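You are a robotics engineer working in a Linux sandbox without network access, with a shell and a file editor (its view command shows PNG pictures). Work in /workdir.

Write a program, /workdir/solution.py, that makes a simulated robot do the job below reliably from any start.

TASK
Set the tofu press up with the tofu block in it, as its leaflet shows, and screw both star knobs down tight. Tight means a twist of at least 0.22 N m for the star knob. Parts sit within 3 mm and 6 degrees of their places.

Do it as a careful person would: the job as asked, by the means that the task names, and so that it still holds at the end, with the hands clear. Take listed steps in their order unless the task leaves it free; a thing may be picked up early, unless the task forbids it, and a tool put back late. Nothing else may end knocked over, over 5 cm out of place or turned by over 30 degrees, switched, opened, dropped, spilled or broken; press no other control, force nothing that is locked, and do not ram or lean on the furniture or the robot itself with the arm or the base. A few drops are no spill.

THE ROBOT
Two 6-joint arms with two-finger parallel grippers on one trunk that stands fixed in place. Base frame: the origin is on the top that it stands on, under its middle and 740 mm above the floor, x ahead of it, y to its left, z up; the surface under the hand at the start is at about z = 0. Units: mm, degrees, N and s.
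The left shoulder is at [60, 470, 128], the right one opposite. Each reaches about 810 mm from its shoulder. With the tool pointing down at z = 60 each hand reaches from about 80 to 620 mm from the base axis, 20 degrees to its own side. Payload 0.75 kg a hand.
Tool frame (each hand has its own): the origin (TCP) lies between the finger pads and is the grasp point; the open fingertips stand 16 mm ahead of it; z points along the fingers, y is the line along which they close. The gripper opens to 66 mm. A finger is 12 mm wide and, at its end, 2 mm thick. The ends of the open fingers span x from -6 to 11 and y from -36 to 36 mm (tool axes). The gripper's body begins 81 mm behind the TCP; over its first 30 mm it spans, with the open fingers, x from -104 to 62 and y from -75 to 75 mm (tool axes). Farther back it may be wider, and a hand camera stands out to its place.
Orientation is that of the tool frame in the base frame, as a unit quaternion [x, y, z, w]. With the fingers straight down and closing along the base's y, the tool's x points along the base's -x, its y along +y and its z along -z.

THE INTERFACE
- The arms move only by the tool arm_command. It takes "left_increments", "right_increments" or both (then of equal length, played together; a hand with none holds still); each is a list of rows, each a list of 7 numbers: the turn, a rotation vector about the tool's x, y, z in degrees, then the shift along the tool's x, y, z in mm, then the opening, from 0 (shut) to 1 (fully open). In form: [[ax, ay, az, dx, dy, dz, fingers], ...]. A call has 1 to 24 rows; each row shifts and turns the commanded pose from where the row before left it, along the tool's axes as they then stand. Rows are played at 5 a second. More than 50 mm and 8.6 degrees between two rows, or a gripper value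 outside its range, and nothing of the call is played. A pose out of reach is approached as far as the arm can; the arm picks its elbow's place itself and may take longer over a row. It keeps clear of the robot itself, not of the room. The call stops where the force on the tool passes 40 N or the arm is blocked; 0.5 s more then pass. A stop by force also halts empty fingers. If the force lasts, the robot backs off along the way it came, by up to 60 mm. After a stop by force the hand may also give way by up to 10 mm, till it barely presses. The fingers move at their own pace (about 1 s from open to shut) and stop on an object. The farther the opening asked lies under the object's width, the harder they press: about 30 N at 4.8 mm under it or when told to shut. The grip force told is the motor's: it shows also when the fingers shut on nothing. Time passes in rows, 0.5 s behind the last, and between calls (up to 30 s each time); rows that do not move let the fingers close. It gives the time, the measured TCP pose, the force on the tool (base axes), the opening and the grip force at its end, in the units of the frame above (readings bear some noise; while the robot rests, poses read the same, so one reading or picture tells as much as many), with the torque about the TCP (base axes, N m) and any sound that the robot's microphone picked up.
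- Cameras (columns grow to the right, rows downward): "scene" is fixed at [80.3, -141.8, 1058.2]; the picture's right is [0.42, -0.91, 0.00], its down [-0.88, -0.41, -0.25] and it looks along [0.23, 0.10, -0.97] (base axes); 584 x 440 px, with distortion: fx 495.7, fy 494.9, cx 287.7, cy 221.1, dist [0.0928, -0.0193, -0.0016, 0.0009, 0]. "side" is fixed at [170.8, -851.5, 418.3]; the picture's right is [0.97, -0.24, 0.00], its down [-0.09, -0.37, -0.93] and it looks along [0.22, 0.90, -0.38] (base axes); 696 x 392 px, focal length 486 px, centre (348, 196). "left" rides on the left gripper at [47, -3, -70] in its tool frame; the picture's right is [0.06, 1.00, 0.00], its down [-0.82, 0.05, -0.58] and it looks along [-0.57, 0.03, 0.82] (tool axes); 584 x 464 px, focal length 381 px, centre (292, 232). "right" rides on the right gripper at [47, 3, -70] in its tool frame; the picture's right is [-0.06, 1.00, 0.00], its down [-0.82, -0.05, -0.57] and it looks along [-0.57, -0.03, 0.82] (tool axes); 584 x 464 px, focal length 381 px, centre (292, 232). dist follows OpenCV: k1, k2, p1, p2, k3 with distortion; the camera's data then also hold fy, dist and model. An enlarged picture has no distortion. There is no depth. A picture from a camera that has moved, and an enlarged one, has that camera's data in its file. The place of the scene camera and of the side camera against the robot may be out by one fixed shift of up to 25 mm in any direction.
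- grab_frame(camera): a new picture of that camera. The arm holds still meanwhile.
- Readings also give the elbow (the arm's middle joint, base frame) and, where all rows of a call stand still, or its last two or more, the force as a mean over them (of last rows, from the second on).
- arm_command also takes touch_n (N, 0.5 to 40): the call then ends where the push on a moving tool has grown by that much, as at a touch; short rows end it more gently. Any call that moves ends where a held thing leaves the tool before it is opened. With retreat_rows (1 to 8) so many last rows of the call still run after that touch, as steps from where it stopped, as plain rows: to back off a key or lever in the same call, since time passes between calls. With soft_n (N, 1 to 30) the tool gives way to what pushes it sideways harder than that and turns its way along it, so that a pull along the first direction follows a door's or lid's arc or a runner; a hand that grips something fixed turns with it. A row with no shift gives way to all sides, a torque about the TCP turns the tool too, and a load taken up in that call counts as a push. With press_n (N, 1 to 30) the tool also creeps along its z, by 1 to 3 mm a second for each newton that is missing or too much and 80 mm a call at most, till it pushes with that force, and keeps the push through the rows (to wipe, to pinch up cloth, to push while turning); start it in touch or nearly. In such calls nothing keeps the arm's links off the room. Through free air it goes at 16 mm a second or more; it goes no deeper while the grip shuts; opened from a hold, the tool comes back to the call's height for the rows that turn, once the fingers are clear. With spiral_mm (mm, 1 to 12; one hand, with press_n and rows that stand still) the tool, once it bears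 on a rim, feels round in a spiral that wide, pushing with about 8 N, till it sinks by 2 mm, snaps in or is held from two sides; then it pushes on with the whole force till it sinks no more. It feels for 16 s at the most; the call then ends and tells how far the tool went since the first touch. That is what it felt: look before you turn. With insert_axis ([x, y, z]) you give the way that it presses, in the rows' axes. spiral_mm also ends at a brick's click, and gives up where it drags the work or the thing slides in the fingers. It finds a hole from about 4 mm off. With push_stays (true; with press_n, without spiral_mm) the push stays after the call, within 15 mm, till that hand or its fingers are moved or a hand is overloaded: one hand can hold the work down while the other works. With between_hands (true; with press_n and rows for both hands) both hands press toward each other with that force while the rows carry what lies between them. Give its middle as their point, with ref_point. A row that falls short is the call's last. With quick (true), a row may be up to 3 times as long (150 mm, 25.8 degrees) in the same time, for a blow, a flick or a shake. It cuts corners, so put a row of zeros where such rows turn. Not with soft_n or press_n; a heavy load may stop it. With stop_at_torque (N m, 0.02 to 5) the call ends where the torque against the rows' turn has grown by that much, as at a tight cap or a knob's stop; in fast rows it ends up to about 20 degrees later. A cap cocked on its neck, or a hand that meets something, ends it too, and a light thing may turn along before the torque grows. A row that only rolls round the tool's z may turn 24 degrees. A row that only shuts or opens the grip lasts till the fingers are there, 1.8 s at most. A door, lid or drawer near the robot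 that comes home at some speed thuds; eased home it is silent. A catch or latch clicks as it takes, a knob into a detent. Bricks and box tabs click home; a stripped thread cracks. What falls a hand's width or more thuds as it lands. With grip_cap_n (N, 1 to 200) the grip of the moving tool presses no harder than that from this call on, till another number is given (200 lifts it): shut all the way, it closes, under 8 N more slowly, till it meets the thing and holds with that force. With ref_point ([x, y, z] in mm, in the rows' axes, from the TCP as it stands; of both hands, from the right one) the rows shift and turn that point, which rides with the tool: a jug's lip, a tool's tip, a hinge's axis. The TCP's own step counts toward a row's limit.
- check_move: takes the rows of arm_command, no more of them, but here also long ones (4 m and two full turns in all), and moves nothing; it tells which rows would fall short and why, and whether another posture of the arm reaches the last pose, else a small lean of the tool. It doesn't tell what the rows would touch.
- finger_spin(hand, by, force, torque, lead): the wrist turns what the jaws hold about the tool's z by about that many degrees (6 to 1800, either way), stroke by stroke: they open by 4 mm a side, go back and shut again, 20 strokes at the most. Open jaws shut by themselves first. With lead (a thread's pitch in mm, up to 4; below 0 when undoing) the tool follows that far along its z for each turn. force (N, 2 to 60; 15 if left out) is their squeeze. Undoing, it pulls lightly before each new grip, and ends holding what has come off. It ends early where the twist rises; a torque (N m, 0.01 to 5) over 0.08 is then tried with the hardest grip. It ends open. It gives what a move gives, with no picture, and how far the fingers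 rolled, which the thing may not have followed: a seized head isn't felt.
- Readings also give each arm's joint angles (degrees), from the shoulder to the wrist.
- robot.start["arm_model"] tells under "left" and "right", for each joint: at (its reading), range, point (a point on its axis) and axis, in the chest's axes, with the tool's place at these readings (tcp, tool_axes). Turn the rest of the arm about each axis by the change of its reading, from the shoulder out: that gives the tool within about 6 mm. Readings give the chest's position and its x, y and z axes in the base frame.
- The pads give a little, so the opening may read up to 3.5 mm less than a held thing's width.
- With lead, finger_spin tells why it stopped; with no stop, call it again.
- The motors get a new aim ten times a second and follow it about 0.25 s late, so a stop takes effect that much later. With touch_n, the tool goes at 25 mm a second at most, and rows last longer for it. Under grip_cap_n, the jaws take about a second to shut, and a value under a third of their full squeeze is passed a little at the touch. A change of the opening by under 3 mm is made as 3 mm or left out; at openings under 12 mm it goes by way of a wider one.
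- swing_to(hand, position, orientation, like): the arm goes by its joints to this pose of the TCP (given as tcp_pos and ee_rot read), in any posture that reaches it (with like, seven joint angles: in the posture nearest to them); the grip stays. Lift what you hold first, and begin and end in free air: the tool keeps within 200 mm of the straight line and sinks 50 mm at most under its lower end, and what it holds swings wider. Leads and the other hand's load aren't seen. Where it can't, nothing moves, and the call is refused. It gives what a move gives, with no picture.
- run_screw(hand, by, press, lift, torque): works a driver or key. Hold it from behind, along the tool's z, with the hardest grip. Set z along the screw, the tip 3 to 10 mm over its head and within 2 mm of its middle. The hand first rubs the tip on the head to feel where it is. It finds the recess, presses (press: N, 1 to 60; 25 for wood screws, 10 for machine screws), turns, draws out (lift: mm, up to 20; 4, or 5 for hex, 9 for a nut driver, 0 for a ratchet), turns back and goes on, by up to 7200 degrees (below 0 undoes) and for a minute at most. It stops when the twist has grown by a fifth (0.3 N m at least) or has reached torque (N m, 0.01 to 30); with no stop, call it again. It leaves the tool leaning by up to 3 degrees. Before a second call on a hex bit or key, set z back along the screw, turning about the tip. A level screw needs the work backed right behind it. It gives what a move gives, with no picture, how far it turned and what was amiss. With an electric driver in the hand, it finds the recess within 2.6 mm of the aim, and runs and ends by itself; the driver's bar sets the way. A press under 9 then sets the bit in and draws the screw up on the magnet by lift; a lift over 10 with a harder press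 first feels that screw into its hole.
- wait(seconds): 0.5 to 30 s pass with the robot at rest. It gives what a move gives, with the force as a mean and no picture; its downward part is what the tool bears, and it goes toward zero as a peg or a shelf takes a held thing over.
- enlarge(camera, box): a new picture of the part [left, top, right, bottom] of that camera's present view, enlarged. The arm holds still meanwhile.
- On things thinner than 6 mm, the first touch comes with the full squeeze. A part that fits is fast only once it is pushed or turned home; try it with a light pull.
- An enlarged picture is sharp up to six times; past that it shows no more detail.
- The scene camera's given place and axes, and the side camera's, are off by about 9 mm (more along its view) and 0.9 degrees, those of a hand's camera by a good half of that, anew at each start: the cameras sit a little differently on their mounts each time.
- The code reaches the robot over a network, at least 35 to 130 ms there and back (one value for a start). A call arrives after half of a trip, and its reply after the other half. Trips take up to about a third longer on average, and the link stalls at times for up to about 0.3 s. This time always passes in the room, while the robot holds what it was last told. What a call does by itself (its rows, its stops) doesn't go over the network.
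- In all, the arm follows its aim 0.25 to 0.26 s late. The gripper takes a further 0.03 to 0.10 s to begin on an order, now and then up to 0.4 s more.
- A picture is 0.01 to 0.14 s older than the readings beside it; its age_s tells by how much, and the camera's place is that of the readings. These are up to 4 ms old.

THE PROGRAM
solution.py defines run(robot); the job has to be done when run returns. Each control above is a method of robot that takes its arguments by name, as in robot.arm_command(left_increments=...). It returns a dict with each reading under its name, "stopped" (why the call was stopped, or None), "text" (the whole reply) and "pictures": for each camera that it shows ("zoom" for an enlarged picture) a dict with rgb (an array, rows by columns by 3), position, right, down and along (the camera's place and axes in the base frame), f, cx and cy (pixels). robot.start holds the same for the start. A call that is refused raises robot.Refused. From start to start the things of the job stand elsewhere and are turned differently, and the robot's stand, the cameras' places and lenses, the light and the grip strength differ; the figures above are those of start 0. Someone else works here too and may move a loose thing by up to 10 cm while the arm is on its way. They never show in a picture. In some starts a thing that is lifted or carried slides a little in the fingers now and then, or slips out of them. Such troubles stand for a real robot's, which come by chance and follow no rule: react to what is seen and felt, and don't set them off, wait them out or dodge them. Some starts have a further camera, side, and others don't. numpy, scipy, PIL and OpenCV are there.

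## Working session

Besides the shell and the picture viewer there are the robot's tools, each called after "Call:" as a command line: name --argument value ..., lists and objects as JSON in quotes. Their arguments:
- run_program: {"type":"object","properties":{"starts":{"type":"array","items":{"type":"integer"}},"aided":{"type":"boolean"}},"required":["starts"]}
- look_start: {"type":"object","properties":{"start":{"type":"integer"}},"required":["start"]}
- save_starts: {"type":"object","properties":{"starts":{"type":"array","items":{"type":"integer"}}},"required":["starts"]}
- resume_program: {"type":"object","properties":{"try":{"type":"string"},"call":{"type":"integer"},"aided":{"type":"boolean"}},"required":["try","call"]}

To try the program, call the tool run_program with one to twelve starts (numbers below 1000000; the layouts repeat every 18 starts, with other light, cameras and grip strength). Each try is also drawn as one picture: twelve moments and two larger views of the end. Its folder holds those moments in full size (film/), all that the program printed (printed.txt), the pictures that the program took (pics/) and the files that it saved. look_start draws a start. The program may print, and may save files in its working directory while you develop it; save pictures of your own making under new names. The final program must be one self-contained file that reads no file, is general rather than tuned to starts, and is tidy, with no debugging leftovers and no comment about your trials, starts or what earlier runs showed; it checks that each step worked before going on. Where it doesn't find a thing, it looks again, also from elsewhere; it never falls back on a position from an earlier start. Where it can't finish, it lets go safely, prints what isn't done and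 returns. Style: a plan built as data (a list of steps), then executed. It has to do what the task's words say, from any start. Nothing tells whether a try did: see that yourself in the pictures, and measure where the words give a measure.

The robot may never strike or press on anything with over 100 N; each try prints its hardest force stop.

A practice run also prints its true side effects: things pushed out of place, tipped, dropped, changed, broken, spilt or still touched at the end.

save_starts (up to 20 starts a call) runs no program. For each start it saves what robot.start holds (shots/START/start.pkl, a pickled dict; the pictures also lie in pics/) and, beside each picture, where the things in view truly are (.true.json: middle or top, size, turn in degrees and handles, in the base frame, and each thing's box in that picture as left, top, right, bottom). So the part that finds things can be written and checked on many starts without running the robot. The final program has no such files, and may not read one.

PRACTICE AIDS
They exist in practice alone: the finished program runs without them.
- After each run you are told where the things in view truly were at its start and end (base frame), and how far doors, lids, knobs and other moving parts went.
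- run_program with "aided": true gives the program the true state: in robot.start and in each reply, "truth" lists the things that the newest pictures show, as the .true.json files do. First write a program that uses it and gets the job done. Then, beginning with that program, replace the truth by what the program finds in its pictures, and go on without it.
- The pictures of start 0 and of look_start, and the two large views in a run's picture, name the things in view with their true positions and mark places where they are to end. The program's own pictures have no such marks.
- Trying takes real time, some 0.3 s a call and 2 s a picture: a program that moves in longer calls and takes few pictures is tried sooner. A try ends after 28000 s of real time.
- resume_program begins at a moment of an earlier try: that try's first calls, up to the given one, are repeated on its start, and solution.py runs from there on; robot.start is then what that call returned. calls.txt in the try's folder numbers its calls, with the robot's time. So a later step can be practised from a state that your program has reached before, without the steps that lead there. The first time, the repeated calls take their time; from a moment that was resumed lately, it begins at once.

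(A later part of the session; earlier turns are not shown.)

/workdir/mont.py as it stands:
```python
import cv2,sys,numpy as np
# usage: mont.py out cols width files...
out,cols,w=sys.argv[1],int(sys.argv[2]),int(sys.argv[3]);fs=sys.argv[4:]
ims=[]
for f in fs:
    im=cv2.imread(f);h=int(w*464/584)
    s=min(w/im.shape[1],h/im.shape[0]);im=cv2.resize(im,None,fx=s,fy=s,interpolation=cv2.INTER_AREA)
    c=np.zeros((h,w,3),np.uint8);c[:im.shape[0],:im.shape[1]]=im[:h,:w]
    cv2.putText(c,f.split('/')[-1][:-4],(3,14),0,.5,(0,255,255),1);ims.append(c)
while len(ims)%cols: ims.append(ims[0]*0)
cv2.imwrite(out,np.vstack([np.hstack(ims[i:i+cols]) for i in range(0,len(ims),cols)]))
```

```bash
cd /workdir && cat src/c_vision.py src/d_parts.py
```

```text
# ---------------------------------------------------------------- fitting shapes to pictures

class Body:
    """Something with a pose: a part, a camera or a gripper. cov is None where the pose is taken as given."""

    def __init__(self, shape, pose, cov=None):
        self.shape, self.pose, self.cov = shape, pose.copy(), cov
        self.expected = pose.copy()


def camera_pose(picture):
    axes = np.column_stack([picture["right"], picture["down"], picture["along"]])
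    left, _, right = np.linalg.svd(axes)
    return frame(left @ right, picture["position"])


def table_tint(rgb):
    """Colour of the nearly grey pixels, which are mostly table, scaled to a mean of one."""
    pixels = rgb[::4, ::4].reshape(-1, 3).astype(np.float32)
    level = pixels.mean(1)
    grey = (level > 70) & (level < 215) & (np.ptp(pixels, axis=1) < 0.33 * level)
    if grey.sum() < 50:
        return np.ones(3, np.float32)
    return np.median(pixels[grey] / level[grey, None], axis=0)


class View:
    """A picture without distortion, white balanced, and the camera body that took it."""

    def __init__(self, picture, eye, tint=None):
        rgb = np.ascontiguousarray(picture["rgb"])
        self.f, self.centre = float(picture["f"]), np.array([picture["cx"], picture["cy"]], float) - 0.5
        if picture.get("dist") is not None and np.any(picture["dist"]):
            cx, cy = self.centre
            lens = np.array([[self.f, 0, cx], [0, picture.get("fy", self.f), cy], [0, 0, 1]])
            rgb = cv2.undistort(rgb, lens, np.array(picture["dist"], float), None,
                                np.array([[self.f, 0, cx], [0, self.f, cy], [0, 0, 1]]))
        self.tint = table_tint(rgb) if tint is None else tint
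        self.rgb = rgb.astype(np.float32) / self.tint.astype(np.float32)
        self.eye, self.size = eye, np.array(rgb.shape[1::-1])
        red, green, blue = cv2.split(self.rgb)
        self.grey = (red + green + blue) / 3
        self.channels = cv2.merge([self.grey, 0.7 * (red - blue), 0.9 * (green - (red + blue) / 2)])
        self.smooth = cv2.GaussianBlur(self.channels, (0, 0), 0.8)
        self.cache = {}

    def project(self, points):
        local = apply(inverse(self.eye.pose), points)
        return self.f * local[..., :2] / np.maximum(local[..., 2:], 1.0) + self.centre

    def rays(self, pixels):
        flat_rays = (np.asarray(pixels, float) - self.centre) / self.f
        return np.concatenate([flat_rays, np.ones_like(flat_rays[..., :1])], -1) @ self.eye.pose[:3, :3].T

    def on_level(self, pixels, z):
        rays, origin = self.rays(pixels), self.eye.pose[:3, 3]
        return origin + rays * (z - origin[2]) / np.minimum(rays[..., 2:], -1e-3)

    def inside(self, pixels, margin=0.0):
        return np.all((pixels >= margin) & (pixels <= self.size - 1 - margin), axis=-1)

    def mask(self, look):
        """How much each pixel looks like a material, from 0 to 1."""
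        if look not in self.cache:
            red, green, blue = cv2.split(cv2.GaussianBlur(self.rgb, (0, 0), 0.8))
            grey = (red + green + blue) / 3
            if look == WOOD:
                value = np.minimum(((red - blue) / (grey + 20) - 0.3) / 0.2, (red - green) / (grey + 20) / 0.1)
            elif look == GREEN:
                value = ((green - np.maximum(red, blue)) / (grey + 20) - 0.1) / 0.15
            elif look == BRIGHT:
                value = (np.minimum(green, blue * 1.2) - 90) / 140
            else:
                value = (105 - np.maximum(np.maximum(red, green), blue)) / 45
            self.cache[look] = value.clip(0, 1)
        return self.cache[look]

    def response(self, look, blur):
        """For 16 outward directions, how near each pixel lies to such an edge; also the maps' pixel size."""
        if (look, blur) not in self.cache:
            cell = max(1, int(blur / 1.5))
            angles = np.arange(16) * np.pi / 8

            def shrink(image):
                return cv2.GaussianBlur(image, (0, 0), blur)[::cell, ::cell]

            if look == ANY:
                smooth = cv2.GaussianBlur(self.channels, (0, 0), 1.2)
                gx, gy = (cv2.Sobel(smooth, cv2.CV_32F, 1 - k, k, scale=1 / 8) for k in (0, 1))
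                xx, yy, xy = (gx * gx).sum(2), (gy * gy).sum(2), (gx * gy).sum(2)
                weight = 1 / (xx + yy + 16) * np.sqrt(blur / 2 + 0.5)
                cos, sin = shrink((xx - yy) * weight), shrink(2 * xy * weight)
                maps = [cos * np.cos(2 * a) + sin * np.sin(2 * a) for a in angles]
            else:
                smooth = shrink(self.mask(look)) * (2.5 * blur / cell)
                gx, gy = (cv2.Sobel(smooth, cv2.CV_32F, 1 - k, k, scale=1 / 8) for k in (0, 1))
                maps = [-gx * np.cos(a) - gy * np.sin(a) for a in angles]
            maps = np.pad(np.array(maps, np.float32).clip(0, 1), ((0, 0), (1, 1), (1, 1)), constant_values=0.1)
            self.cache[look, blur] = maps, cell
        return self.cache[look, blur]


class Outline:
    """The edge points of a body that a view should show, with their pixels and how these move with the body."""

    def __init__(self, view, body, others=(), pitch=6.0):
        rows, eye = body.shape.rows, apply(inverse(body.pose), view.eye.pose[:3, 3])
        sight = eye - rows[:, 0:3]
        distance = np.linalg.norm(sight, axis=1)
        sight = sight / distance[:, None]
        facing_a, facing_b = (sight * rows[:, 6:9]).sum(1), (sight * rows[:, 9:12]).sum(1)
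        border = facing_a * facing_b < 0
        crease = (facing_a > 0.12) & (facing_b > 0.12) & (rows[:, 15] > 0)
        across = np.cross(rows[:, 3:6], sight)
        share = (rows[:, 14] * np.linalg.norm(across, axis=1) * view.f / distance / pitch).clip(0, 1) * (border | crease)
        keep = np.diff(np.floor(np.r_[0.5, np.cumsum(share) + 0.5])) > 0
        rows, border, across = rows[keep], border[keep], unit(across[keep])
        middle = unit(rows[:, 6:9] + rows[:, 9:12])
        across *= np.where((across * middle).sum(1) < 0, -1, 1)[:, None]
        local = rows[:, 0:3] + rows[:, 12:13] * np.where(border[:, None], across, middle)
        points = apply(body.pose, local)
        pixels = view.project(points)
        keep = view.inside(pixels, 4) & (apply(inverse(view.eye.pose), points)[:, 2] > 20)
        for other in {id(b): b for b in (body, *others)}.values():
            back = inverse(other.pose)
            keep[keep] = ~hidden(apply(back, points[keep]), apply(back, view.eye.pose[:3, 3]), other.shape.solids)
        self.view, self.body = view, body
        self.points, self.pixels, self.rows = points[keep], pixels[keep], rows[keep]
        self.border = border[keep]
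        self.looks = np.where(self.border, self.rows[:, 13], ANY).astype(int)
        seen = apply(inverse(view.eye.pose), self.points)
        gain = np.zeros((len(seen), 2, 3))
        gain[:, 0, 0] = gain[:, 1, 1] = 1
        gain[:, :, 2] = -seen[:, :2] / seen[:, 2:]
        self.gain = (gain * (view.f / seen[:, 2])[:, None, None]) @ view.eye.pose[:3, :3].T
        tangent, outward = (np.einsum("nij,nj->ni", self.gain, v @ body.pose[:3, :3].T)
                            for v in (self.rows[:, 3:6], across[keep]))
        self.tangents = unit(tangent)
        self.normals = self.tangents[:, ::-1] * [1, -1]
        self.normals *= np.where((self.normals * outward).sum(1) < 0, -1, 1)[:, None]

    def __len__(self):
        return len(self.points)

    def motion(self, mover):
        """Pixel shift of each point for a small step of the body or of the camera."""
        arm = (self.points - mover.pose[:3, 3])[:, None, :]
        jacobian = np.concatenate([np.cross(arm, self.gain), self.gain], axis=2)
        return -jacobian if mover is self.view.eye else jacobian

    def measure(self, reach):
        """Finds up to four edges across each point: their offsets in pixels and their strengths."""
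        span = max(reach, 9) + 2
        steps = np.arange(-span, span + 1, dtype=np.float32)
        spots = [((self.pixels + side * self.tangents)[:, None] + steps[:, None] * self.normals[:, None])
                 .astype(np.float32) for side in (0.0, -2.0, 2.0)]
        profile = sum(cv2.remap(self.view.smooth, s, None, cv2.INTER_CUBIC, borderMode=cv2.BORDER_REPLICATE)
                      for s in spots) / 3
        slope = np.linalg.norm(profile[:, 2:] - profile[:, :-2], axis=2) / 2
        grain = 2.0 + 2.5 * np.percentile(slope, 35, axis=1, keepdims=True).clip(0, 3)
        before, here, after = slope[:, :-2], slope[:, 1:-1], slope[:, 2:]
        peaks = np.where((here > before) & (here >= after) & (np.abs(steps[2:-2]) <= reach), here, 0)
        strengths = peaks ** 2 / (peaks ** 2 + grain ** 2) * np.sqrt(peaks / (here.max(1, keepdims=True) + 1e-6))
        self.telling = np.zeros(len(self), bool)
        for look in {WOOD, GREEN, DARK} & set(self.looks):
            material = cv2.remap(self.view.mask(look), spots[0], None, cv2.INTER_LINEAR, borderMode=cv2.BORDER_REPLICATE)
            drop = (material[:, :-4] - material[:, 4:]).clip(0, 0.6) / 0.6
            telling = (self.looks == look) & (drop.max(1) > 0.6)
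            strengths[telling] = (drop * (0.3 + strengths) * (peaks > 0))[telling].clip(0, 1)
            self.telling |= telling
        best = np.argsort(-strengths, axis=1)[:, :4]
        bend = np.minimum(before - 2 * here + after, -1e-6)
        self.offsets = np.take_along_axis(steps[2:-2] + (0.5 * (before - after) / bend).clip(-0.5, 0.5), best, 1)
        self.strengths = np.take_along_axis(strengths, best, 1)

    def agreement(self, within=1.5):
        """For each point, whether the picture has an edge there."""
        self.measure(int(within) + 2)
        return ((np.abs(self.offsets) < within) & (self.strengths > 0.2)).any(1)


def search(mover, pairs, others=(), blurs=(12, 6, 3), cov=None):
    """Moves a body or a camera to where the outlines of the (view, body) pairs best meet the pictures' edges."""
    random = np.random.default_rng(0)
    cov = mover.cov if cov is None else cov
    start, information, score = mover.pose.copy(), np.linalg.inv(cov), 0.0
    for blur in blurs:
        outlines = [o for o in (Outline(view, body, others, 10) for view, body in pairs) if len(o)]
        count = sum(map(len, outlines))
        if count < 8:
            return 0.0
        thin = count // 260 + 1
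        groups = []
        for o in outlines:
            bins = np.round(np.arctan2(o.normals[:, 1], o.normals[:, 0]) * 8 / np.pi).astype(int) % 16
            jacobian = o.motion(mover)
            for look in {ANY, *o.looks}:
                pick = np.flatnonzero((o.looks == look) | (look == ANY))[::thin]
                maps, cell = o.view.response(look, blur)
                weight = min(1.0, 4 / blur) if look == ANY else 1.0
                groups.append((maps, bins[pick, None], o.pixels[pick] / cell + 1.5, jacobian[pick] / cell, weight))
        total = sum(len(g[1]) * g[4] for g in groups)
        mean, so_far = np.zeros(6), step_between(start, mover.pose)
        for _ in range(5):
            steps = random.standard_normal((700, 6)) @ np.linalg.cholesky(cov + 1e-14 * np.eye(6)).T + mean
            steps[0] = mean
            scores = -0.003 * (((steps + so_far) @ information) * (steps + so_far)).sum(1)
            for maps, bins, pixels, jacobian, weight in groups:
                spots = (pixels[:, :, None] + jacobian @ steps.T).astype(np.int32)
                scores += maps[bins, spots[:, 1].clip(0, maps.shape[1] - 1),
                               spots[:, 0].clip(0, maps.shape[2] - 1)].sum(0) * weight / total
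            elite = steps[np.argsort(-scores)[:30]]
            mean, score = elite[:10].mean(0), scores.max()
            cov = 0.15 * cov + 1.2 * (elite - mean).T @ (elite - mean) / len(elite)
        mover.pose = moved(mover.pose, mean)
        cov = 2 * cov + 0.004 * np.linalg.inv(information)
    return float(score)


def refine(pairs, others=(), widths=(6, 4, 2.5, 1.5, 1.0)):
    """Fits all cameras and bodies of the pairs that have a cov to the edges, and notes how sure each then is."""
    movers = list({id(m): m for view, body in pairs for m in (view.eye, body) if m.cov is not None}.values())
    place = {id(m): slice(6 * k, 6 * k + 6) for k, m in enumerate(movers)}
    size = 6 * len(movers)
    prior = np.zeros((size, size))
    for m in movers:
        prior[place[id(m)], place[id(m)]] = np.linalg.inv(m.cov)
    normal = prior
    for width in widths:
        blocks, offsets, strengths, trust = [], [], [], []
        for view, body in pairs:
            o = Outline(view, body, others)
            if len(o):
                o.measure(int(2.5 * width) + 1)
                block = np.zeros((len(o), size))
                for m in (view.eye, body):
                    if m.cov is not None:
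                        block[:, place[id(m)]] = np.einsum("ni,nij->nj", o.normals, o.motion(m))
                blocks.append(block)
                offsets.append(o.offsets)
                strengths.append(o.strengths)
                trust.append(np.where(o.telling, 1.0, np.where(o.border, 1.0, 0.4) * min(1.0, 1.5 / width)))
        if not blocks:
            break
        jacobian, offsets, strengths = np.vstack(blocks), np.vstack(offsets), np.vstack(strengths)
        trust = np.concatenate(trust)[:, None] / np.clip(width, 1.5, 3) ** 2
        pull = prior @ np.concatenate([step_between(m.pose, m.expected) for m in movers])
        step = np.zeros(size)
        for _ in range(6):
            likely = strengths * np.exp(-0.5 * ((offsets - (jacobian @ step)[:, None]) / width) ** 2)
            weights = likely / (likely.sum(1, keepdims=True) + 0.15) * trust
            normal = prior + jacobian.T @ (jacobian * weights.sum(1)[:, None])
            step = np.linalg.solve(normal, pull + jacobian.T @ (weights * offsets).sum(1))
        for m in movers:
            m.pose = moved(m.pose, step[place[id(m)]])
    cov = np.linalg.inv(normal)
    for m in movers:
        m.fitted_cov = cov[place[id(m)], place[id(m)]]


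def support(pairs, others=(), within=1.5):
    """The share of the outline points that lie on an edge, and how many points there are."""
    outlines = [Outline(view, body, others) for view, body in pairs]
    hits = np.concatenate([np.zeros(0, bool)] + [o.agreement(within) for o in outlines if len(o)])
    return (float(hits.mean()) if len(hits) else 0.0), len(hits)


# ---------------------------------------------------------------- the parts of the press (mm)

BASE_TOP, ROD_AT, ROD_TOP = 20.0, 90.0, 132.5


def base_shape():
    shape = Shape()
    shape.block((224, 140), 7.8, BASE_TOP, corner=2, bevel=2, look=WOOD)
    shape.block((221.5, 137), 0, 7.8, corner=0.5, bevel=0.5, edges="b")
    shape.block((153, 117), BASE_TOP, BASE_TOP + 5, corner=0.4, bevel=0.4, edges="tb", solid=False)
    shape.block((143, 107), BASE_TOP, BASE_TOP + 5, bevel=0.4, edges="tb", hollow=True)
    for side in (1, -1):
        shape.solid((153, 5), BASE_TOP, BASE_TOP + 5, inset=0.3, at=(0, side * 56))
        shape.solid((5, 117), BASE_TOP, BASE_TOP + 5, inset=0.3, at=(side * 74, 0))
        at = (side * ROD_AT, 0)
        shape.lathe([(3.9, BASE_TOP), (3.9, ROD_TOP - 0.9), (3.0, ROD_TOP), (0, ROD_TOP)], at)
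        shape.solid((8, 8), BASE_TOP, ROD_TOP - 0.5, 4, 0.3, at)
    return shape


def pan_shape():
    shape = Shape()
    shape.block((140, 104), 0, 22, corner=8, bevel=0.8, look=BRIGHT, edges="t", solid=False)
    shape.block((140, 104), 0, 22, corner=8, bevel=4, look=BRIGHT, edges="bv", solid=False)
    shape.block((134, 98), 0, 22, corner=5, bevel=0.8, edges="t", hollow=True)
    shape.solid((140, 104), 0, 3, 8, 1.4)
    for side in (1, -1):
        shape.solid((128, 3), 2, 22, inset=0.5, at=(0, side * 50.5))
        shape.solid((3, 92), 2, 22, inset=0.5, at=(side * 68.5, 0))
    return shape


def grid_shape():
    shape = Shape()
    shape.block((128, 88), 0, 8, corner=0.8, bevel=0.8, look=GREEN)
    for side in (1, -1):
        shape.block((4.5, 32), 7, 38, corner=1.5, bevel=1.5, at=(side * 56.6, 0), look=GREEN, edges="tv")
        for gap in range(-3, 4):
            y = gap * 11.44 + side * 2.5
            shape.line((-53, y, 7.2), (53, y, 7.2), Z, -side * Y, 0.8, ANY)
            shape.rows[-70:, 14] *= 0.3
    return shape


def tofu_shape():
    shape = Shape()
    shape.block((98, 56), 0, 42, corner=2.4, bevel=2.4, look=BRIGHT)
    return shape


def board_shape():
    shape = Shape()
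    shape.block((216, 80), 0, 14, look=WOOD)
    shape.block((80, 18), 13, 34, corner=2.5, bevel=2.5, edges="tv")
    for side in (1, -1):
        shape.lathe([(9, 14), (5, 14), (5, 0)], (side * ROD_AT, 0))
    return shape


def ring_shape(diameter, height):
    shape, outer = Shape(), diameter / 2
    shape.lathe([(4.5, 0), (outer - 0.6, 0), (outer, 0.6), (outer, height - 0.6), (outer - 0.6, height),
                 (5.1, height), (4.5, height - 0.6), (4.5, 0)])
    shape.solid((diameter, diameter), 0, height - 0.4, outer, 0.3)
    return shape


def knob_shape():
    shape, angles = Shape(), np.arange(240) * np.pi / 120
    outline = np.array([(17.85 + 2.15 * np.cos(5 * a)) * heading(a) for a in angles])
    normals = np.cross(unit(np.roll(outline, -1, 0) - np.roll(outline, 1, 0)), Z)
    shape.rim(outline, normals, 21.4, 1, 1.8, DARK, 0.5)
    shape.rim(outline, normals, 12, -1, 1.8, DARK, 0.5)
    shape.lathe([(0, 0), (9.85, 0), (9.85, 12)], look=DARK)
    shape.solid((31, 31), 12, 21.4, 15.5, 0.7)
    shape.solid((19.7, 19.7), 0, 12, 9.85, 0.3)
    for lobe in range(5):
        shape.solid((12, 12), 12, 21.4, 6, 0.7, 14 * heading(lobe * 72 * DEG)[:2])
    return shape
```

```bash
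cd /workdir && cat devlib.py exp/base0.py exp/e2.py cal.py
```

```text
import pickle,glob,sys,json,time
import numpy as np,cv2
np.set_printoptions(precision=2,suppress=True,linewidth=170)
for f in ['a_geometry','b_shapes','c_vision','d_parts']: exec(compile(open(f'/workdir/src/{f}.py').read(),f,'exec'))
from scipy.spatial import ConvexHull
def hull(pts):
    e=np.unique(np.round(ConvexHull(pts).equations,4),axis=0);return e[:,:3],-e[:,3]
def hand_shape(gap,m=3):
    s=Shape()
    for sg in (1,-1):
        pts=[(x,sg*y,z) for z,xs,ys in [(16+m,(-6-m,11+m),(-m,3+m)),(-62,(-30,35),(-m,30))] for x in xs for y in np.array(ys)+gap/2]
        s.solids.append(hull(pts))
    return s
def draw(view,bodies,others=(),scale=1,within=1.5):
    im=(view.rgb*view.tint).clip(0,255).astype(np.uint8)[:,:,::-1].copy()
    im=cv2.resize(im,None,fx=scale,fy=scale,interpolation=cv2.INTER_CUBIC)
    for b in bodies:
        o=Outline(view,b,list(others)+list(bodies))
        if not len(o): continue
        for p,a in zip(o.pixels,o.agreement(within)):
            cv2.circle(im,tuple(int(round(((v+.5)*scale-.5)*16)) for v in p),14,(255,60,0) if a else (0,0,255),-1,cv2.LINE_AA,4)
    return im
def sheet(ims,cols,path,w=None):
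    if w: ims=[cv2.resize(i,(w,int(i.shape[0]*w/i.shape[1])),interpolation=cv2.INTER_AREA) for i in ims]
    H=max(i.shape[0] for i in ims);W=max(i.shape[1] for i in ims)
    ims=[np.pad(i,((0,H-i.shape[0]),(0,W-i.shape[1]),(0,0))) for i in ims]
    while len(ims)%cols: ims.append(ims[0]*0)
    cv2.imwrite(path,np.vstack([np.hstack(ims[i:i+cols]) for i in range(0,len(ims),cols)]))
def tool_of(r,h): return frame(Rotation.from_quat(r[h+'_ee_rot']).as_matrix(),r[h+'_tcp_pos'])
def truth_pose(t): return flat(t['centre'][0],t['centre'][1],t['yaw']*DEG,t['foot_top_z'][0])
def fit_dims(make,d,keys,groups,rounds=5,widths=(2.5,1.5,1.0,.9,.8,.8)):
    """groups: list of (pairs, others); bodies flagged .tune get the shape make(d)"""
    d=dict(d)
    for it in range(rounds):
        w=widths[min(it,len(widths)-1)]
        sh=make(d);per=[make({**d,k:d[k]+1e-4}) for k in keys]
        H=np.eye(len(keys))*.2;g=np.zeros(len(keys));tot=0;n=0
        for pairs,others in groups:
            for v,b in pairs:
                if getattr(b,'tune',0): b.shape=sh
            refine(pairs,others,widths=(w*1.5,w))
            movers=list({id(m):m for v,b in pairs for m in (v.eye,b) if m.cov is not None}.values())
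            K=6*len(movers);Js=[];offs=[];sts=[]
            for v,b in pairs:
                o=Outline(v,b,others)
                if not len(o): continue
                o.measure(5);J=np.zeros((len(o),K+len(keys)))
                for k,m in enumerate(movers):
                    if m is v.eye or m is b: J[:,6*k:6*k+6]=np.einsum('ni,nij->nj',o.normals,o.motion(m))
                if getattr(b,'tune',0):
                    for k,s in enumerate(per):
                        b.shape=s;o2=Outline(v,b,others)
                        from scipy.spatial import cKDTree
                        dd,ii=cKDTree(o2.pixels).query(o.pixels)
                        J[:,K+k]=np.where(dd<.01,((o2.pixels[ii]-o.pixels)*o.normals).sum(1)/1e-4,0)
                    b.shape=sh
                Js.append(J);offs.append(o.offsets);sts.append(o.strengths*np.where(o.border,1,.4)[:,None])
            J=np.vstack(Js);off=np.vstack(offs);st=np.vstack(sts)
            l=st*np.exp(-.5*(off/w)**2);W=l/(l.sum(1,keepdims=True)+.25)
            N=J.T@(J*W.sum(1)[:,None]);r=J.T@(W*off).sum(1)
            for k,m in enumerate(movers):
                P=np.linalg.inv(m.cov)*2.25;N[6*k:6*k+6,6*k:6*k+6]+=P;r[6*k:6*k+6]+=P@step_between(m.pose,m.expected)
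            A=np.linalg.solve(N[:K,:K],N[:K,K:])
            H+=N[K:,K:]-N[K:,:K]@A;g+=r[K:]-A.T@r[:K];tot+=(W*off**2).sum();n+=W.sum()
        st=np.linalg.solve(H,g)
        for k,s in zip(keys,st): d[k]=d[k]+float(s)*1.3
    print({k:round(d[k],2) for k in keys},'rms',round((tot/n)**.5,2),'sd',np.sqrt(np.diag(np.linalg.inv(H))))
    return d
import numpy as np, pickle, time
from scipy.spatial.transform import Rotation as Rot
LOG=[]
def rz(a): return Rot.from_euler('z',a,degrees=True).as_matrix()
def down(yaw,lean=0,side=0):
    return rz(yaw)@np.diag([-1.,1,-1])@Rot.from_euler('YX',[lean,side],degrees=True).as_matrix()
class Dev:
    def __init__(s,robot):
        s.robot=robot;s.r=robot.start;s.truth={}
        s.note(robot.start)
    def note(s,r):
        t=r.get('truth')
        if t:
            t=t['things'] if isinstance(t,dict) else t
            for n in set(x['name'] for x in t): s.truth[n]=[x for x in t if x['name']==n]
    def pose(s,h):
        return np.array(s.r[h+'_tcp_pos']),Rot.from_quat(s.r[h+'_ee_rot']).as_matrix()
    def go(s,h,p,R,g=1,step=40,**kw):
        p=np.array(p,float);p0,R0=s.pose(h)
        rv=Rot.from_matrix(R0.T@R).as_rotvec()
        n=int(max(1,np.ceil(np.linalg.norm(p-p0)/step),np.ceil(np.degrees(np.linalg.norm(rv))/8)))
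        rows=[];Rc=R0
        for i in range(n):
            rows.append(list(np.degrees(rv/n))+list(Rc.T@(p-p0)/n)+[g]);Rc=Rc@Rot.from_rotvec(rv/n).as_matrix()
        for k in range(0,n,24):
            s.r=s.robot.arm_command(**{h+'_increments':rows[k:k+24]},**kw)
        p1,R1=s.pose(h)
        e=np.linalg.norm(p1-p)
        if e>8 or s.r['stopped']: print('go',h,np.round(p1-p,1),np.round(np.degrees(Rot.from_matrix(R1@R.T).as_rotvec()),1),s.r['stopped'])
    def snap(s,c,box=None,tag=''):
        r=s.robot.grab_frame(camera=c) if box is None else s.robot.enlarge(camera=c,box=box)
        p=list(r['pictures'].values())[0];s.note(r)
        LOG.append(dict(cam=c,pic=p,tag=tag,r={k:v for k,v in s.r.items() if k!='pictures'},truth=r.get('truth')))
        return p
    def save(s): pickle.dump(dict(log=LOG,start=s.robot.start,truth=s.truth),open('log.pkl','wb'))
import numpy as np, pickle, time
from scipy.spatial.transform import Rotation as Rot
LOG=[]
def rz(a): return Rot.from_euler('z',a,degrees=True).as_matrix()
def down(yaw,lean=0,side=0):
    return rz(yaw)@np.diag([-1.,1,-1])@Rot.from_euler('YX',[lean,side],degrees=True).as_matrix()
class Dev:
    def __init__(s,robot):
        s.robot=robot;s.r=robot.start;s.truth={}
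        s.note(robot.start)
    def note(s,r):
        t=r.get('truth')
        if t:
            t=t['things'] if isinstance(t,dict) else t
            for n in set(x['name'] for x in t): s.truth[n]=[x for x in t if x['name']==n]
    def pose(s,h):
        return np.array(s.r[h+'_tcp_pos']),Rot.from_quat(s.r[h+'_ee_rot']).as_matrix()
    def go(s,h,p,R,g=1,step=40,**kw):
        p=np.array(p,float);p0,R0=s.pose(h)
        rv=Rot.from_matrix(R0.T@R).as_rotvec()
        n=int(max(1,np.ceil(np.linalg.norm(p-p0)/step),np.ceil(np.degrees(np.linalg.norm(rv))/8)))
        rows=[];Rc=R0
        for i in range(n):
            rows.append(list(np.degrees(rv/n))+list(Rc.T@(p-p0)/n)+[g]);Rc=Rc@Rot.from_rotvec(rv/n).as_matrix()
        for k in range(0,n,24):
            s.r=s.robot.arm_command(**{h+'_increments':rows[k:k+24]},**kw)
        p1,R1=s.pose(h)
        e=np.linalg.norm(p1-p)
        if e>8 or s.r['stopped']: print('go',h,np.round(p1-p,1),np.round(np.degrees(Rot.from_matrix(R1@R.T).as_rotvec()),1),s.r['stopped'])
    def snap(s,c,box=None,tag=''):
        r=s.robot.grab_frame(camera=c) if box is None else s.robot.enlarge(camera=c,box=box)
        p=list(r['pictures'].values())[0];s.note(r)
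        LOG.append(dict(cam=c,pic=p,tag=tag,r={k:v for k,v in s.r.items() if k!='pictures'},truth=r.get('truth')))
        return p
    def save(s): pickle.dump(dict(log=LOG,start=s.robot.start,truth=s.truth),open('log.pkl','wb'))
def run(robot):
    d=Dev(robot)
    SH={'left':np.array([60,470.]),'right':np.array([60,-470.])}
    park={'left':[230,520,300],'right':[230,-520,300]}
    for h in SH: d.go(h,d.pose(h)[0]*[.8,1,1]+[0,0,30],down(0)); d.go(h,park[h],down(0))
    p=d.snap('scene',tag='over')
    rng=np.random.default_rng(0)
    for h,name,k in [('left','press base',0),('left','drip pan',0),('left','draining grid',0),('left','tofu block',0),('right','press base',0),('right','pressing board',0),('right','steel collar',0),('right','spacer sleeve',1),('right','star knob',0)]:
        t=d.truth[name][k];B=np.array(t['centre'],float);size=max(t['size'])
        if name=='press base': B[2]=45
        v=B[:2]-SH[h];az0=np.degrees(np.arctan2(v[1],v[0]));n=0
        for _ in range(5000):
            az=az0+rng.uniform(-100,100);el=[25,80,40,60,32][n]+rng.uniform(-5,5);dist=rng.uniform(230,400) if size>50 else rng.uniform(150,280)
            C=B+dist*np.array([-np.cos(np.radians(el))*np.cos(np.radians(az)),-np.cos(np.radians(el))*np.sin(np.radians(az)),np.sin(np.radians(el))])
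            R=down(az,el-55-(12 if size>50 else 0),0)
            p=C-R@[47,0,-70];w=p-200*R[:,2]
            rr=np.linalg.norm(w-[*SH[h],128])
            near=np.linalg.norm(p[:2]-np.array(d.truth['press base'][0]['centre'][:2]))<230
            if p[2]<(165 if near else 70) or rr>570 or rr<300 or w[0]<100 or p[0]>480 or R[:2,2]@(p[:2]-SH[h])/np.linalg.norm(p[:2]-SH[h])<-.25: continue
            d.go(h,p,R);pic=d.snap(h,tag=(name,k,n));
            q=B-pic['position'];z=q@pic['along'];u=292+381*(q@pic['right'])/z;vv=232+381*(q@pic['down'])/z
            s=max(50,381*size/z*.32)
            for du,dv in ([(-1,-1),(1,-1),(-1,1),(1,1)] if size>50 else [(0,0)]):
                a=np.clip(u+du*s*.95,s,584-s);b=np.clip(vv+dv*s*.75,s*.8,464-s*.8)
                d.snap(h,[int(a-s),int(b-s*.79),int(a+s),int(b+s*.79)],tag=(name,k,n))
            n+=1
            if n==5: break
        if name=='tofu block': d.go(h,park[h],down(0))
    d.save()
from devlib import *
res=pickle.load(open('tmp/cal.pkl','rb'))
JI=[0,1,3,4,5,6]
def axes(m,q):
    T=frame(pos=(0,0,128.));out=[]
    for j in JI:
        a=np.array(m['axis'][j]);p=np.array(m['point'][j])
        out.append((T[:3,:3]@a,apply(T,p)))
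        R=turn(unit(a)*(q[j]-m['at'][j])*DEG);T=T@frame(R,p-R@p)
    return out,T@frame(np.array(m['tool_axes']).T,m['tcp'])
def feats(m,r,h,T0):
    ax,tool=axes(m,r[h+'_joint angles'])
    J=np.array([np.r_[a,np.cross(a,T0[:3,3]-p)] for a,p in ax]).T
    W=ax[4][1];E=ax[2][1];S=ax[1][1]
    ms=[(.8,(S+E)/2,1),(.35,E*.75+W*.25,2),(.45,E*.2+W*.8,3),(.85,W+tool[:3,2]*90-tool[:3,0]*15,5)]
    tau=np.array([sum(a@np.cross((c-p)/1000,-Z*9.81*mm) for mm,c,k in ms if k>=j) for j,(a,p) in enumerate(ax)])
    return J,tau,tool
for variant in ['off','off+mount','off+mount+sag','off+mount+sag+bl','off+mount+sag+mv']:
  for st,R in res.items():
    for h in ('left','right'):
        A=[];b=[];Ws=[];qprev=None
        for cam,r,T0,T,C in R['obs']:
            if cam!=h: continue
            J,tau,tool=feats(R['model'][h],r,h,T0)
            q=np.array(r[h+'_joint angles'])[JI];mv=np.sign(q-qprev) if qprev is not None else q*0;qprev=q
            cols=[J*DEG];sd=[3]*6
            cols.append(np.vstack([np.zeros((3,3)),np.eye(3)]));sd+=[.5,.5,3]
            if 'mount' in variant: cols.append(np.block([[tool[:3,:3]*DEG,np.zeros((3,3))],[np.zeros((3,3)),tool[:3,:3]]]));sd+=[1,1,1,4,4,4]
            if 'sag' in variant: cols.append((J*tau*DEG)[:,1:]);sd+=[1,1,3,3,3]
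            if 'bl' in variant: cols.append((J*np.tanh(tau/.02)*DEG)[:,3:]);sd+=[1]*3
            if 'mv' in variant: cols.append(J*mv*DEG);sd+=[1]*6
            A.append(np.hstack(cols));b.append(step_between(T0,T));Ws.append(np.linalg.inv(C*.3+np.diag([.002]*3+[.3]*3)**2))
        N=sum(a.T@w@a for a,w in zip(A,Ws))+np.diag(1/np.square(sd));x=np.linalg.solve(N,sum(a.T@w@y for a,w,y in zip(A,Ws,b)))
        e=np.array([y-a@x for a,y in zip(A,b)])
        # error at the aimed point
        if st in(0,14) or 'bl' in variant: print(variant,st,h,'rot',np.sqrt((e[:,:3]**2).mean(0))/DEG,'pos',np.sqrt((e[:,3:]**2).mean(0)),x if 'sag+' in variant else '')
```

View /workdir/start0/pics/000_scene.png

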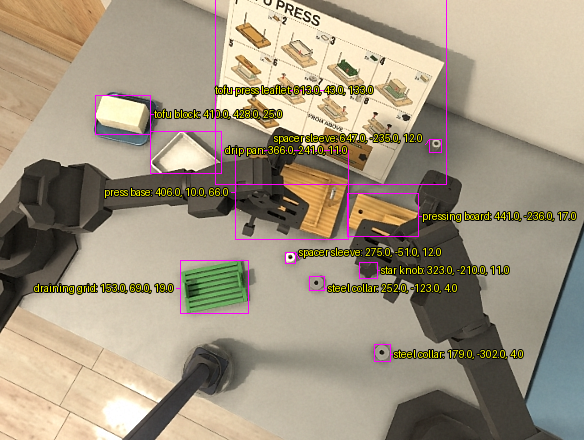

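```bash
cd /workdir && cat tools_list.py && python3 tools_list.py && python3 -c "
import pickle
s=pickle.load(open('shots/0/start.pkl','rb'))
print(s['arm_model'])
print(s.keys())
"
```

```text
import json
for i in range(18):
    al={}
    for c in ['scene','left','right','side']:
        for x in json.load(open(f'shots/{i}/pics/000_{c}.true.json'))['things']:
            al[(x['name'],tuple(x.get('centre',x.get('top',[]))))]=x
    t=list(al.values())
    print(i,' | '.join(f"{x['name'].split()[-1]} {[int(v) for v in x['centre'][:2]]} {x.get('yaw')}" for x in t if 'centre' in x))
    for x in t:
        if 'yaw' not in x or x['name'].split()[-1] not in 'base pan grid block board collar sleeve knob leaflet dish'.split(): print('     ',x)
0 base [406, 10] -83.0 | pan [366, 241] -105.0 | grid [153, 69] -53.0 | block [410, 428] -78.0 | board [441, -236] -85.0 | collar [252, -123] 68.0 | sleeve [647, -235] -127.0 | collar [179, -302] -48.0 | sleeve [275, -51] -139.0 | knob [323, -210] -86.0 | knob [381, -415] -90.0 | leaflet [613, 43] -90.0
1 base [393, -30] 100.0 | pan [151, 35] -79.0 | grid [286, 256] -64.0 | block [447, 409] -65.0 | board [454, -301] 92.0 | collar [267, -81] -26.0 | sleeve [246, 53] 87.0 | collar [372, -348] 158.0 | sleeve [96, -200] -141.0 | knob [189, -349] -107.0 | knob [348, -231] -116.0 | leaflet [609, 53] -92.0 | dish [447, 409] -65.0
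2 base [406, -10] -70.0 | pan [427, 209] 16.0 | grid [210, 263] -44.0 | block [341, 453] -67.0 | board [421, -331] -7.0 | collar [178, 84] 143.0 | sleeve [222, -177] -22.0 | collar [246, -29] 5.0 | sleeve [287, -180] 23.0 | knob [53, -219] -8.0 | knob [117, -95] 94.0 | leaflet [626, 15] -90.0 | dish [341, 453] -67.0
3 base [314, 2] 84.0 | pan [442, 417] -71.0 | grid [190, 292] 24.0 | block [255, 448] -83.0 | board [485, -304] 69.0 | collar [132, -119] 142.0 | sleeve [314, -337] -124.0 | collar [79, 24] -110.0 | sleeve [445, -64] -142.0 | knob [147, -212] -5.0 | knob [79, -261] 135.0 | leaflet [577, 61] -89.0
4 base [397, -1] 113.0 | pan [337, 217] -7.0 | grid [153, 90] -102.0 | block [267, 377] -75.0 | board [451, -273] -87.0 | collar [300, -221] -68.0 | sleeve [183, -407] 8.0 | collar [179, -39] -53.0 | sleeve [156, -310] -88.0 | knob [104, -117] -85.0 | knob [351, -343] 102.0 | dish [267, 377] -75.0
5 base [404, -25] 110.0 | pan [390, 219] -56.0 | grid [152, 68] 53.0 | block [251, 395] -92.0 | board [544, -302] -168.0 | collar [282, -213] -35.0 | sleeve [232, -147] -4.0 | collar [231, -61] -114.0 | sleeve [393, -386] 155.0 | knob [288, -327] 100.0 | knob [363, -254] -127.0 | dish [251, 395] -92.0 | rocker [734, 450] None
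      {'name': 'light switch rocker', 'centre': [734.0, 450.0, 453.0], 'handles': [[734.0, 450.0, 433.0]], 'moves': 'turns', 'axis': [0.0, -1.0, 0.0], 'pivot': [735.0, 450.0, 453.0], 'now': 7.0, 'shut_open': [-7.0, 7.0], 'box': [417, 0, 427, 4]}
6 base [297, -48] -13.0 | pan [397, 185] -176.0 | grid [200, 155] -39.0 | block [339, 407] -79.0 | board [427, -333] -74.0 | collar [530, -332] -117.0 | sleeve [380, -169] 85.0 | collar [129, -114] 4.0 | sleeve [188, -187] -56.0 | knob [280, -272] -69.0 | knob [217, -401] -49.0 | leaflet [620, 1] -88.0
7 base [174, 41] -94.0 | pan [273, 316] -89.0 | grid [39, 274] -88.0 | block [296, 503] -100.0 | board [321, -139] -91.0 | collar [196, -221] -57.0 | sleeve [301, -321] 109.0 | collar [61, -90] 163.0 | sleeve [291, 143] 121.0 | knob [202, -405] -18.0 | knob [421, -249] -74.0 | leaflet [527, 63] -91.0 | dish [296, 503] -100.0
8 base [335, 62] -86.0 | pan [376, 301] -54.0 | grid [154, 258] -3.0 | block [392, 486] -91.0 | board [508, -257] 179.0 | collar [205, 135] 21.0 | sleeve [276, -262] -111.0 | collar [185, 67] 135.0 | sleeve [301, -164] 85.0 | knob [182, -150] -116.0 | knob [361, -134] 137.0 | leaflet [621, 33] -87.0
9 base [333, 94] 93.0 | pan [342, 300] -90.0 | grid [116, 195] 64.0 | block [273, 468] -97.0 | board [360, -215] -97.0 | collar [14, -196] 104.0 | sleeve [239, -118] 136.0 | collar [209, -62] 87.0 | sleeve [127, 80] -124.0 | knob [264, -401] -154.0 | knob [223, -285] 42.0 | leaflet [534, 48] -90.0 | dish [273, 468] -97.0
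10 base [223, 10] 76.0 | pan [278, 260] 179.0 | grid [74, 250] 145.0 | block [269, 453] -120.0 | board [399, -330] -12.0 | collar [199, -269] 71.0 | sleeve [168, -316] 62.0 | collar [33, -185] -155.0 | sleeve [88, -115] 42.0 | knob [355, -88] 87.0 | knob [206, -454] 139.0 | dish [269, 453] -120.0 | rocker [634, 450] None
      {'name': 'light switch rocker', 'centre': [634.0, 450.0, 453.0], 'handles': [[634.0, 450.0, 433.0]], 'moves': 'turns', 'axis': [0.0, -1.0, 0.0], 'pivot': [635.0, 450.0, 453.0], 'now': 7.0, 'shut_open': [-7.0, 7.0], 'box': [513, 0, 519, 14]}
11 base [254, 87] 98.0 | pan [440, 309] 91.0 | grid [237, 286] 180.0 | block [320, 487] -102.0 | board [435, -205] -94.0 | collar [121, -14] -79.0 | sleeve [423, 170] -65.0 | collar [239, -76] 72.0 | sleeve [255, -203] 39.0 | knob [325, -291] 112.0 | knob [425, 45] 177.0 | leaflet [624, 93] -92.0 | dish [320, 487] -102.0
12 base [373, -27] 179.0 | pan [408, 230] -15.0 | grid [163, 209] -108.0 | block [248, 422] -90.0 | board [258, -328] 55.0 | collar [423, -317] 90.0 | sleeve [180, 64] 35.0 | collar [430, -173] 19.0 | sleeve [230, -3] -105.0 | knob [164, -16] 110.0 | knob [214, -110] -126.0 | leaflet [622, 105] -87.0 | dish [248, 422] -90.0
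13 base [286, 25] -7.0 | pan [382, 229] -120.0 | grid [229, 364] 81.0 | block [379, 446] -80.0 | board [525, -348] 168.0 | collar [327, -389] 176.0 | sleeve [209, -262] 149.0 | collar [122, -252] 111.0 | sleeve [185, -176] 20.0 | knob [283, -156] -25.0 | knob [376, -225] -12.0 | leaflet [600, 92] -91.0
14 base [331, 53] -87.0 | pan [146, 156] -132.0 | grid [369, 273] -29.0 | block [416, 473] -127.0 | board [554, -283] 18.0 | collar [177, -8] -172.0 | sleeve [96, -45] 72.0 | collar [59, -333] 157.0 | sleeve [97, 10] -100.0 | knob [215, -335] -103.0 | knob [286, -298] 52.0 | leaflet [576, 65] -90.0 | dish [416, 473] -127.0
15 base [319, 90] -89.0 | pan [414, 319] -85.0 | grid [121, 135] 8.0 | block [217, 375] -122.0 | board [388, -184] -75.0 | collar [246, -88] -36.0 | sleeve [430, 93] -82.0 | collar [121, -182] 171.0 | sleeve [166, 22] -71.0 | knob [198, -206] -5.0 | knob [295, -342] 140.0 | leaflet [569, 10] -90.0 | dish [217, 375] -122.0
16 base [241, 85] -2.0 | pan [327, 327] -110.0 | grid [41, 269] -89.0 | block [225, 506] -95.0 | board [322, -228] -92.0 | collar [84, -66] 81.0 | sleeve [219, -195] 67.0 | collar [483, -279] 70.0 | sleeve [313, -37] 122.0 | knob [172, -141] -152.0 | knob [28, -267] 97.0 | leaflet [520, 42] -89.0
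17 base [259, 63] -102.0 | pan [378, 320] -83.0 | grid [136, 286] 105.0 | block [270, 481] -93.0 | board [414, -258] 20.0 | collar [391, 194] 145.0 | sleeve [325, -426] -127.0 | collar [70, -253] -121.0 | sleeve [419, 81] -175.0 | knob [311, -120] -144.0 | knob [239, -215] 53.0 | leaflet [576, 65] -90.0
{'left': {'at': [63.53, 36.79, 0.0, 37.21, 0.08, 107.05, 63.21], 'range': [[-175.0, 175.0], [-104.0, 70.0], [0.0, 0.0], [2.0, 178.0], [-175.0, 175.0], [-105.0, 126.0], [-175.0, 175.0]], 'point': [[60.0, 470.0, -48.0], [60.0, 470.0, 0.0], [60.0, 470.0, 0.0], [161.3, 266.5, 204.6], [247.0, 94.4, 259.8], [289.9, 8.3, 287.3], [288.9, 10.0, 182.6]], 'axis': [[0.0, 0.0, -1.0], [0.8952, 0.4457, 0.0], [0.0, 0.0, 0.0], [0.8952, 0.4457, 0.0], [-0.4285, 0.8605, -0.2756], [0.8953, 0.4454, -0.0013], [0.0093, -0.0158, 0.9998]], 'slides': [False, False, False, False, False, False, False], 'tcp': [288.1, 11.5, 87.6], 'tool_axes': [[-1.0, 0.0051, 0.0086], [0.0053, 0.9999, 0.0158], [-0.0085, 0.0158, -0.9998]]}, 'right': {'at': [48.98, -2.85, 0.0, 73.37, 0.04, 110.29, 48.83], 'range': [[-175.0, 175.0], [-104.0, 70.0], [0.0, 0.0], [2.0, 178.0], [-175.0, 175.0], [-105.0, 126.0], [-175.0, 175.0]], 'point': [[60.0, -470.0, -48.0], [60.0, -470.0, 0.0], [60.0, -470.0, 0.0], [89.2, -436.4, 302.6], [213.0, -294.1, 369.3], [274.9, -223.0, 402.7], [273.8, -224.1, 298.0]], 'axis': [[0.0, 0.0, 1.0], [-0.7545, 0.6563, 0.0], [0.0, 0.0, 0.0], [-0.7545, 0.6563, 0.0], [0.6187, 0.7113, 0.3336], [-0.7546, 0.6562, 0.0007], [-0.0098, -0.0101, -0.9999]], 'slides': [False, False, False, False, False, False, False], 'tcp': [273.0, -225.0, 203.0], 'tool_axes': [[-1.0, -0.002, 0.009], [-0.0021, 0.9999, -0.0101], [-0.009, -0.0101, -0.9999]]}}
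dict_keys(['stopped', 'text', 'time_s', 'left_tcp_pos', 'left_ee_rot', 'left_contact_force', 'left_ft_torque', 'left_finger_gap', 'left_grip_force', 'left_joint angles', 'left_elbow', 'right_tcp_pos', 'right_ee_rot', 'right_contact_force', 'right_ft_torque', 'right_finger_gap', 'right_grip_force', 'right_joint angles', 'right_elbow', 'chest position', 'chest axes', 'pictures', 'arm_model'])
```

```bash
cd /workdir && python3 mont.py tmp/m.png 3 584 shots/1/pics/000_left.png shots/2/pics/000_right.png shots/3/pics/000_left.png shots/4/pics/000_right.png shots/9/pics/000_left.png shots/12/pics/000_right.png && ls runs runs/004_start0/pics | head -80
```

```text
runs:
002_start0
003_start0
004_start0
005_start0
005_start14
005_start22
005_start7
006_start1
006_start5

runs/004_start0/pics:
000_left.json
000_left.png
000_right.json
000_right.png
000_scene.json
000_scene.png
000_side.json
000_side.png
001_zoom.json
001_zoom.png
004_zoom.json
004_zoom.png
006_zoom.json
006_zoom.png
007_zoom.json
007_zoom.png
008_zoom.json
008_zoom.png
009_zoom.json
009_zoom.png
010_zoom.json
010_zoom.png
011_zoom.json
011_zoom.png
012_zoom.json
012_zoom.png
013_zoom.json
013_zoom.png
014_zoom.json
014_zoom.png
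015_zoom.json
015_zoom.png
016_zoom.json
016_zoom.png
017_zoom.json
017_zoom.png
018_zoom.json
018_zoom.png
019_zoom.json
019_zoom.png
020_zoom.json
020_zoom.png
021_zoom.json
021_zoom.png
```

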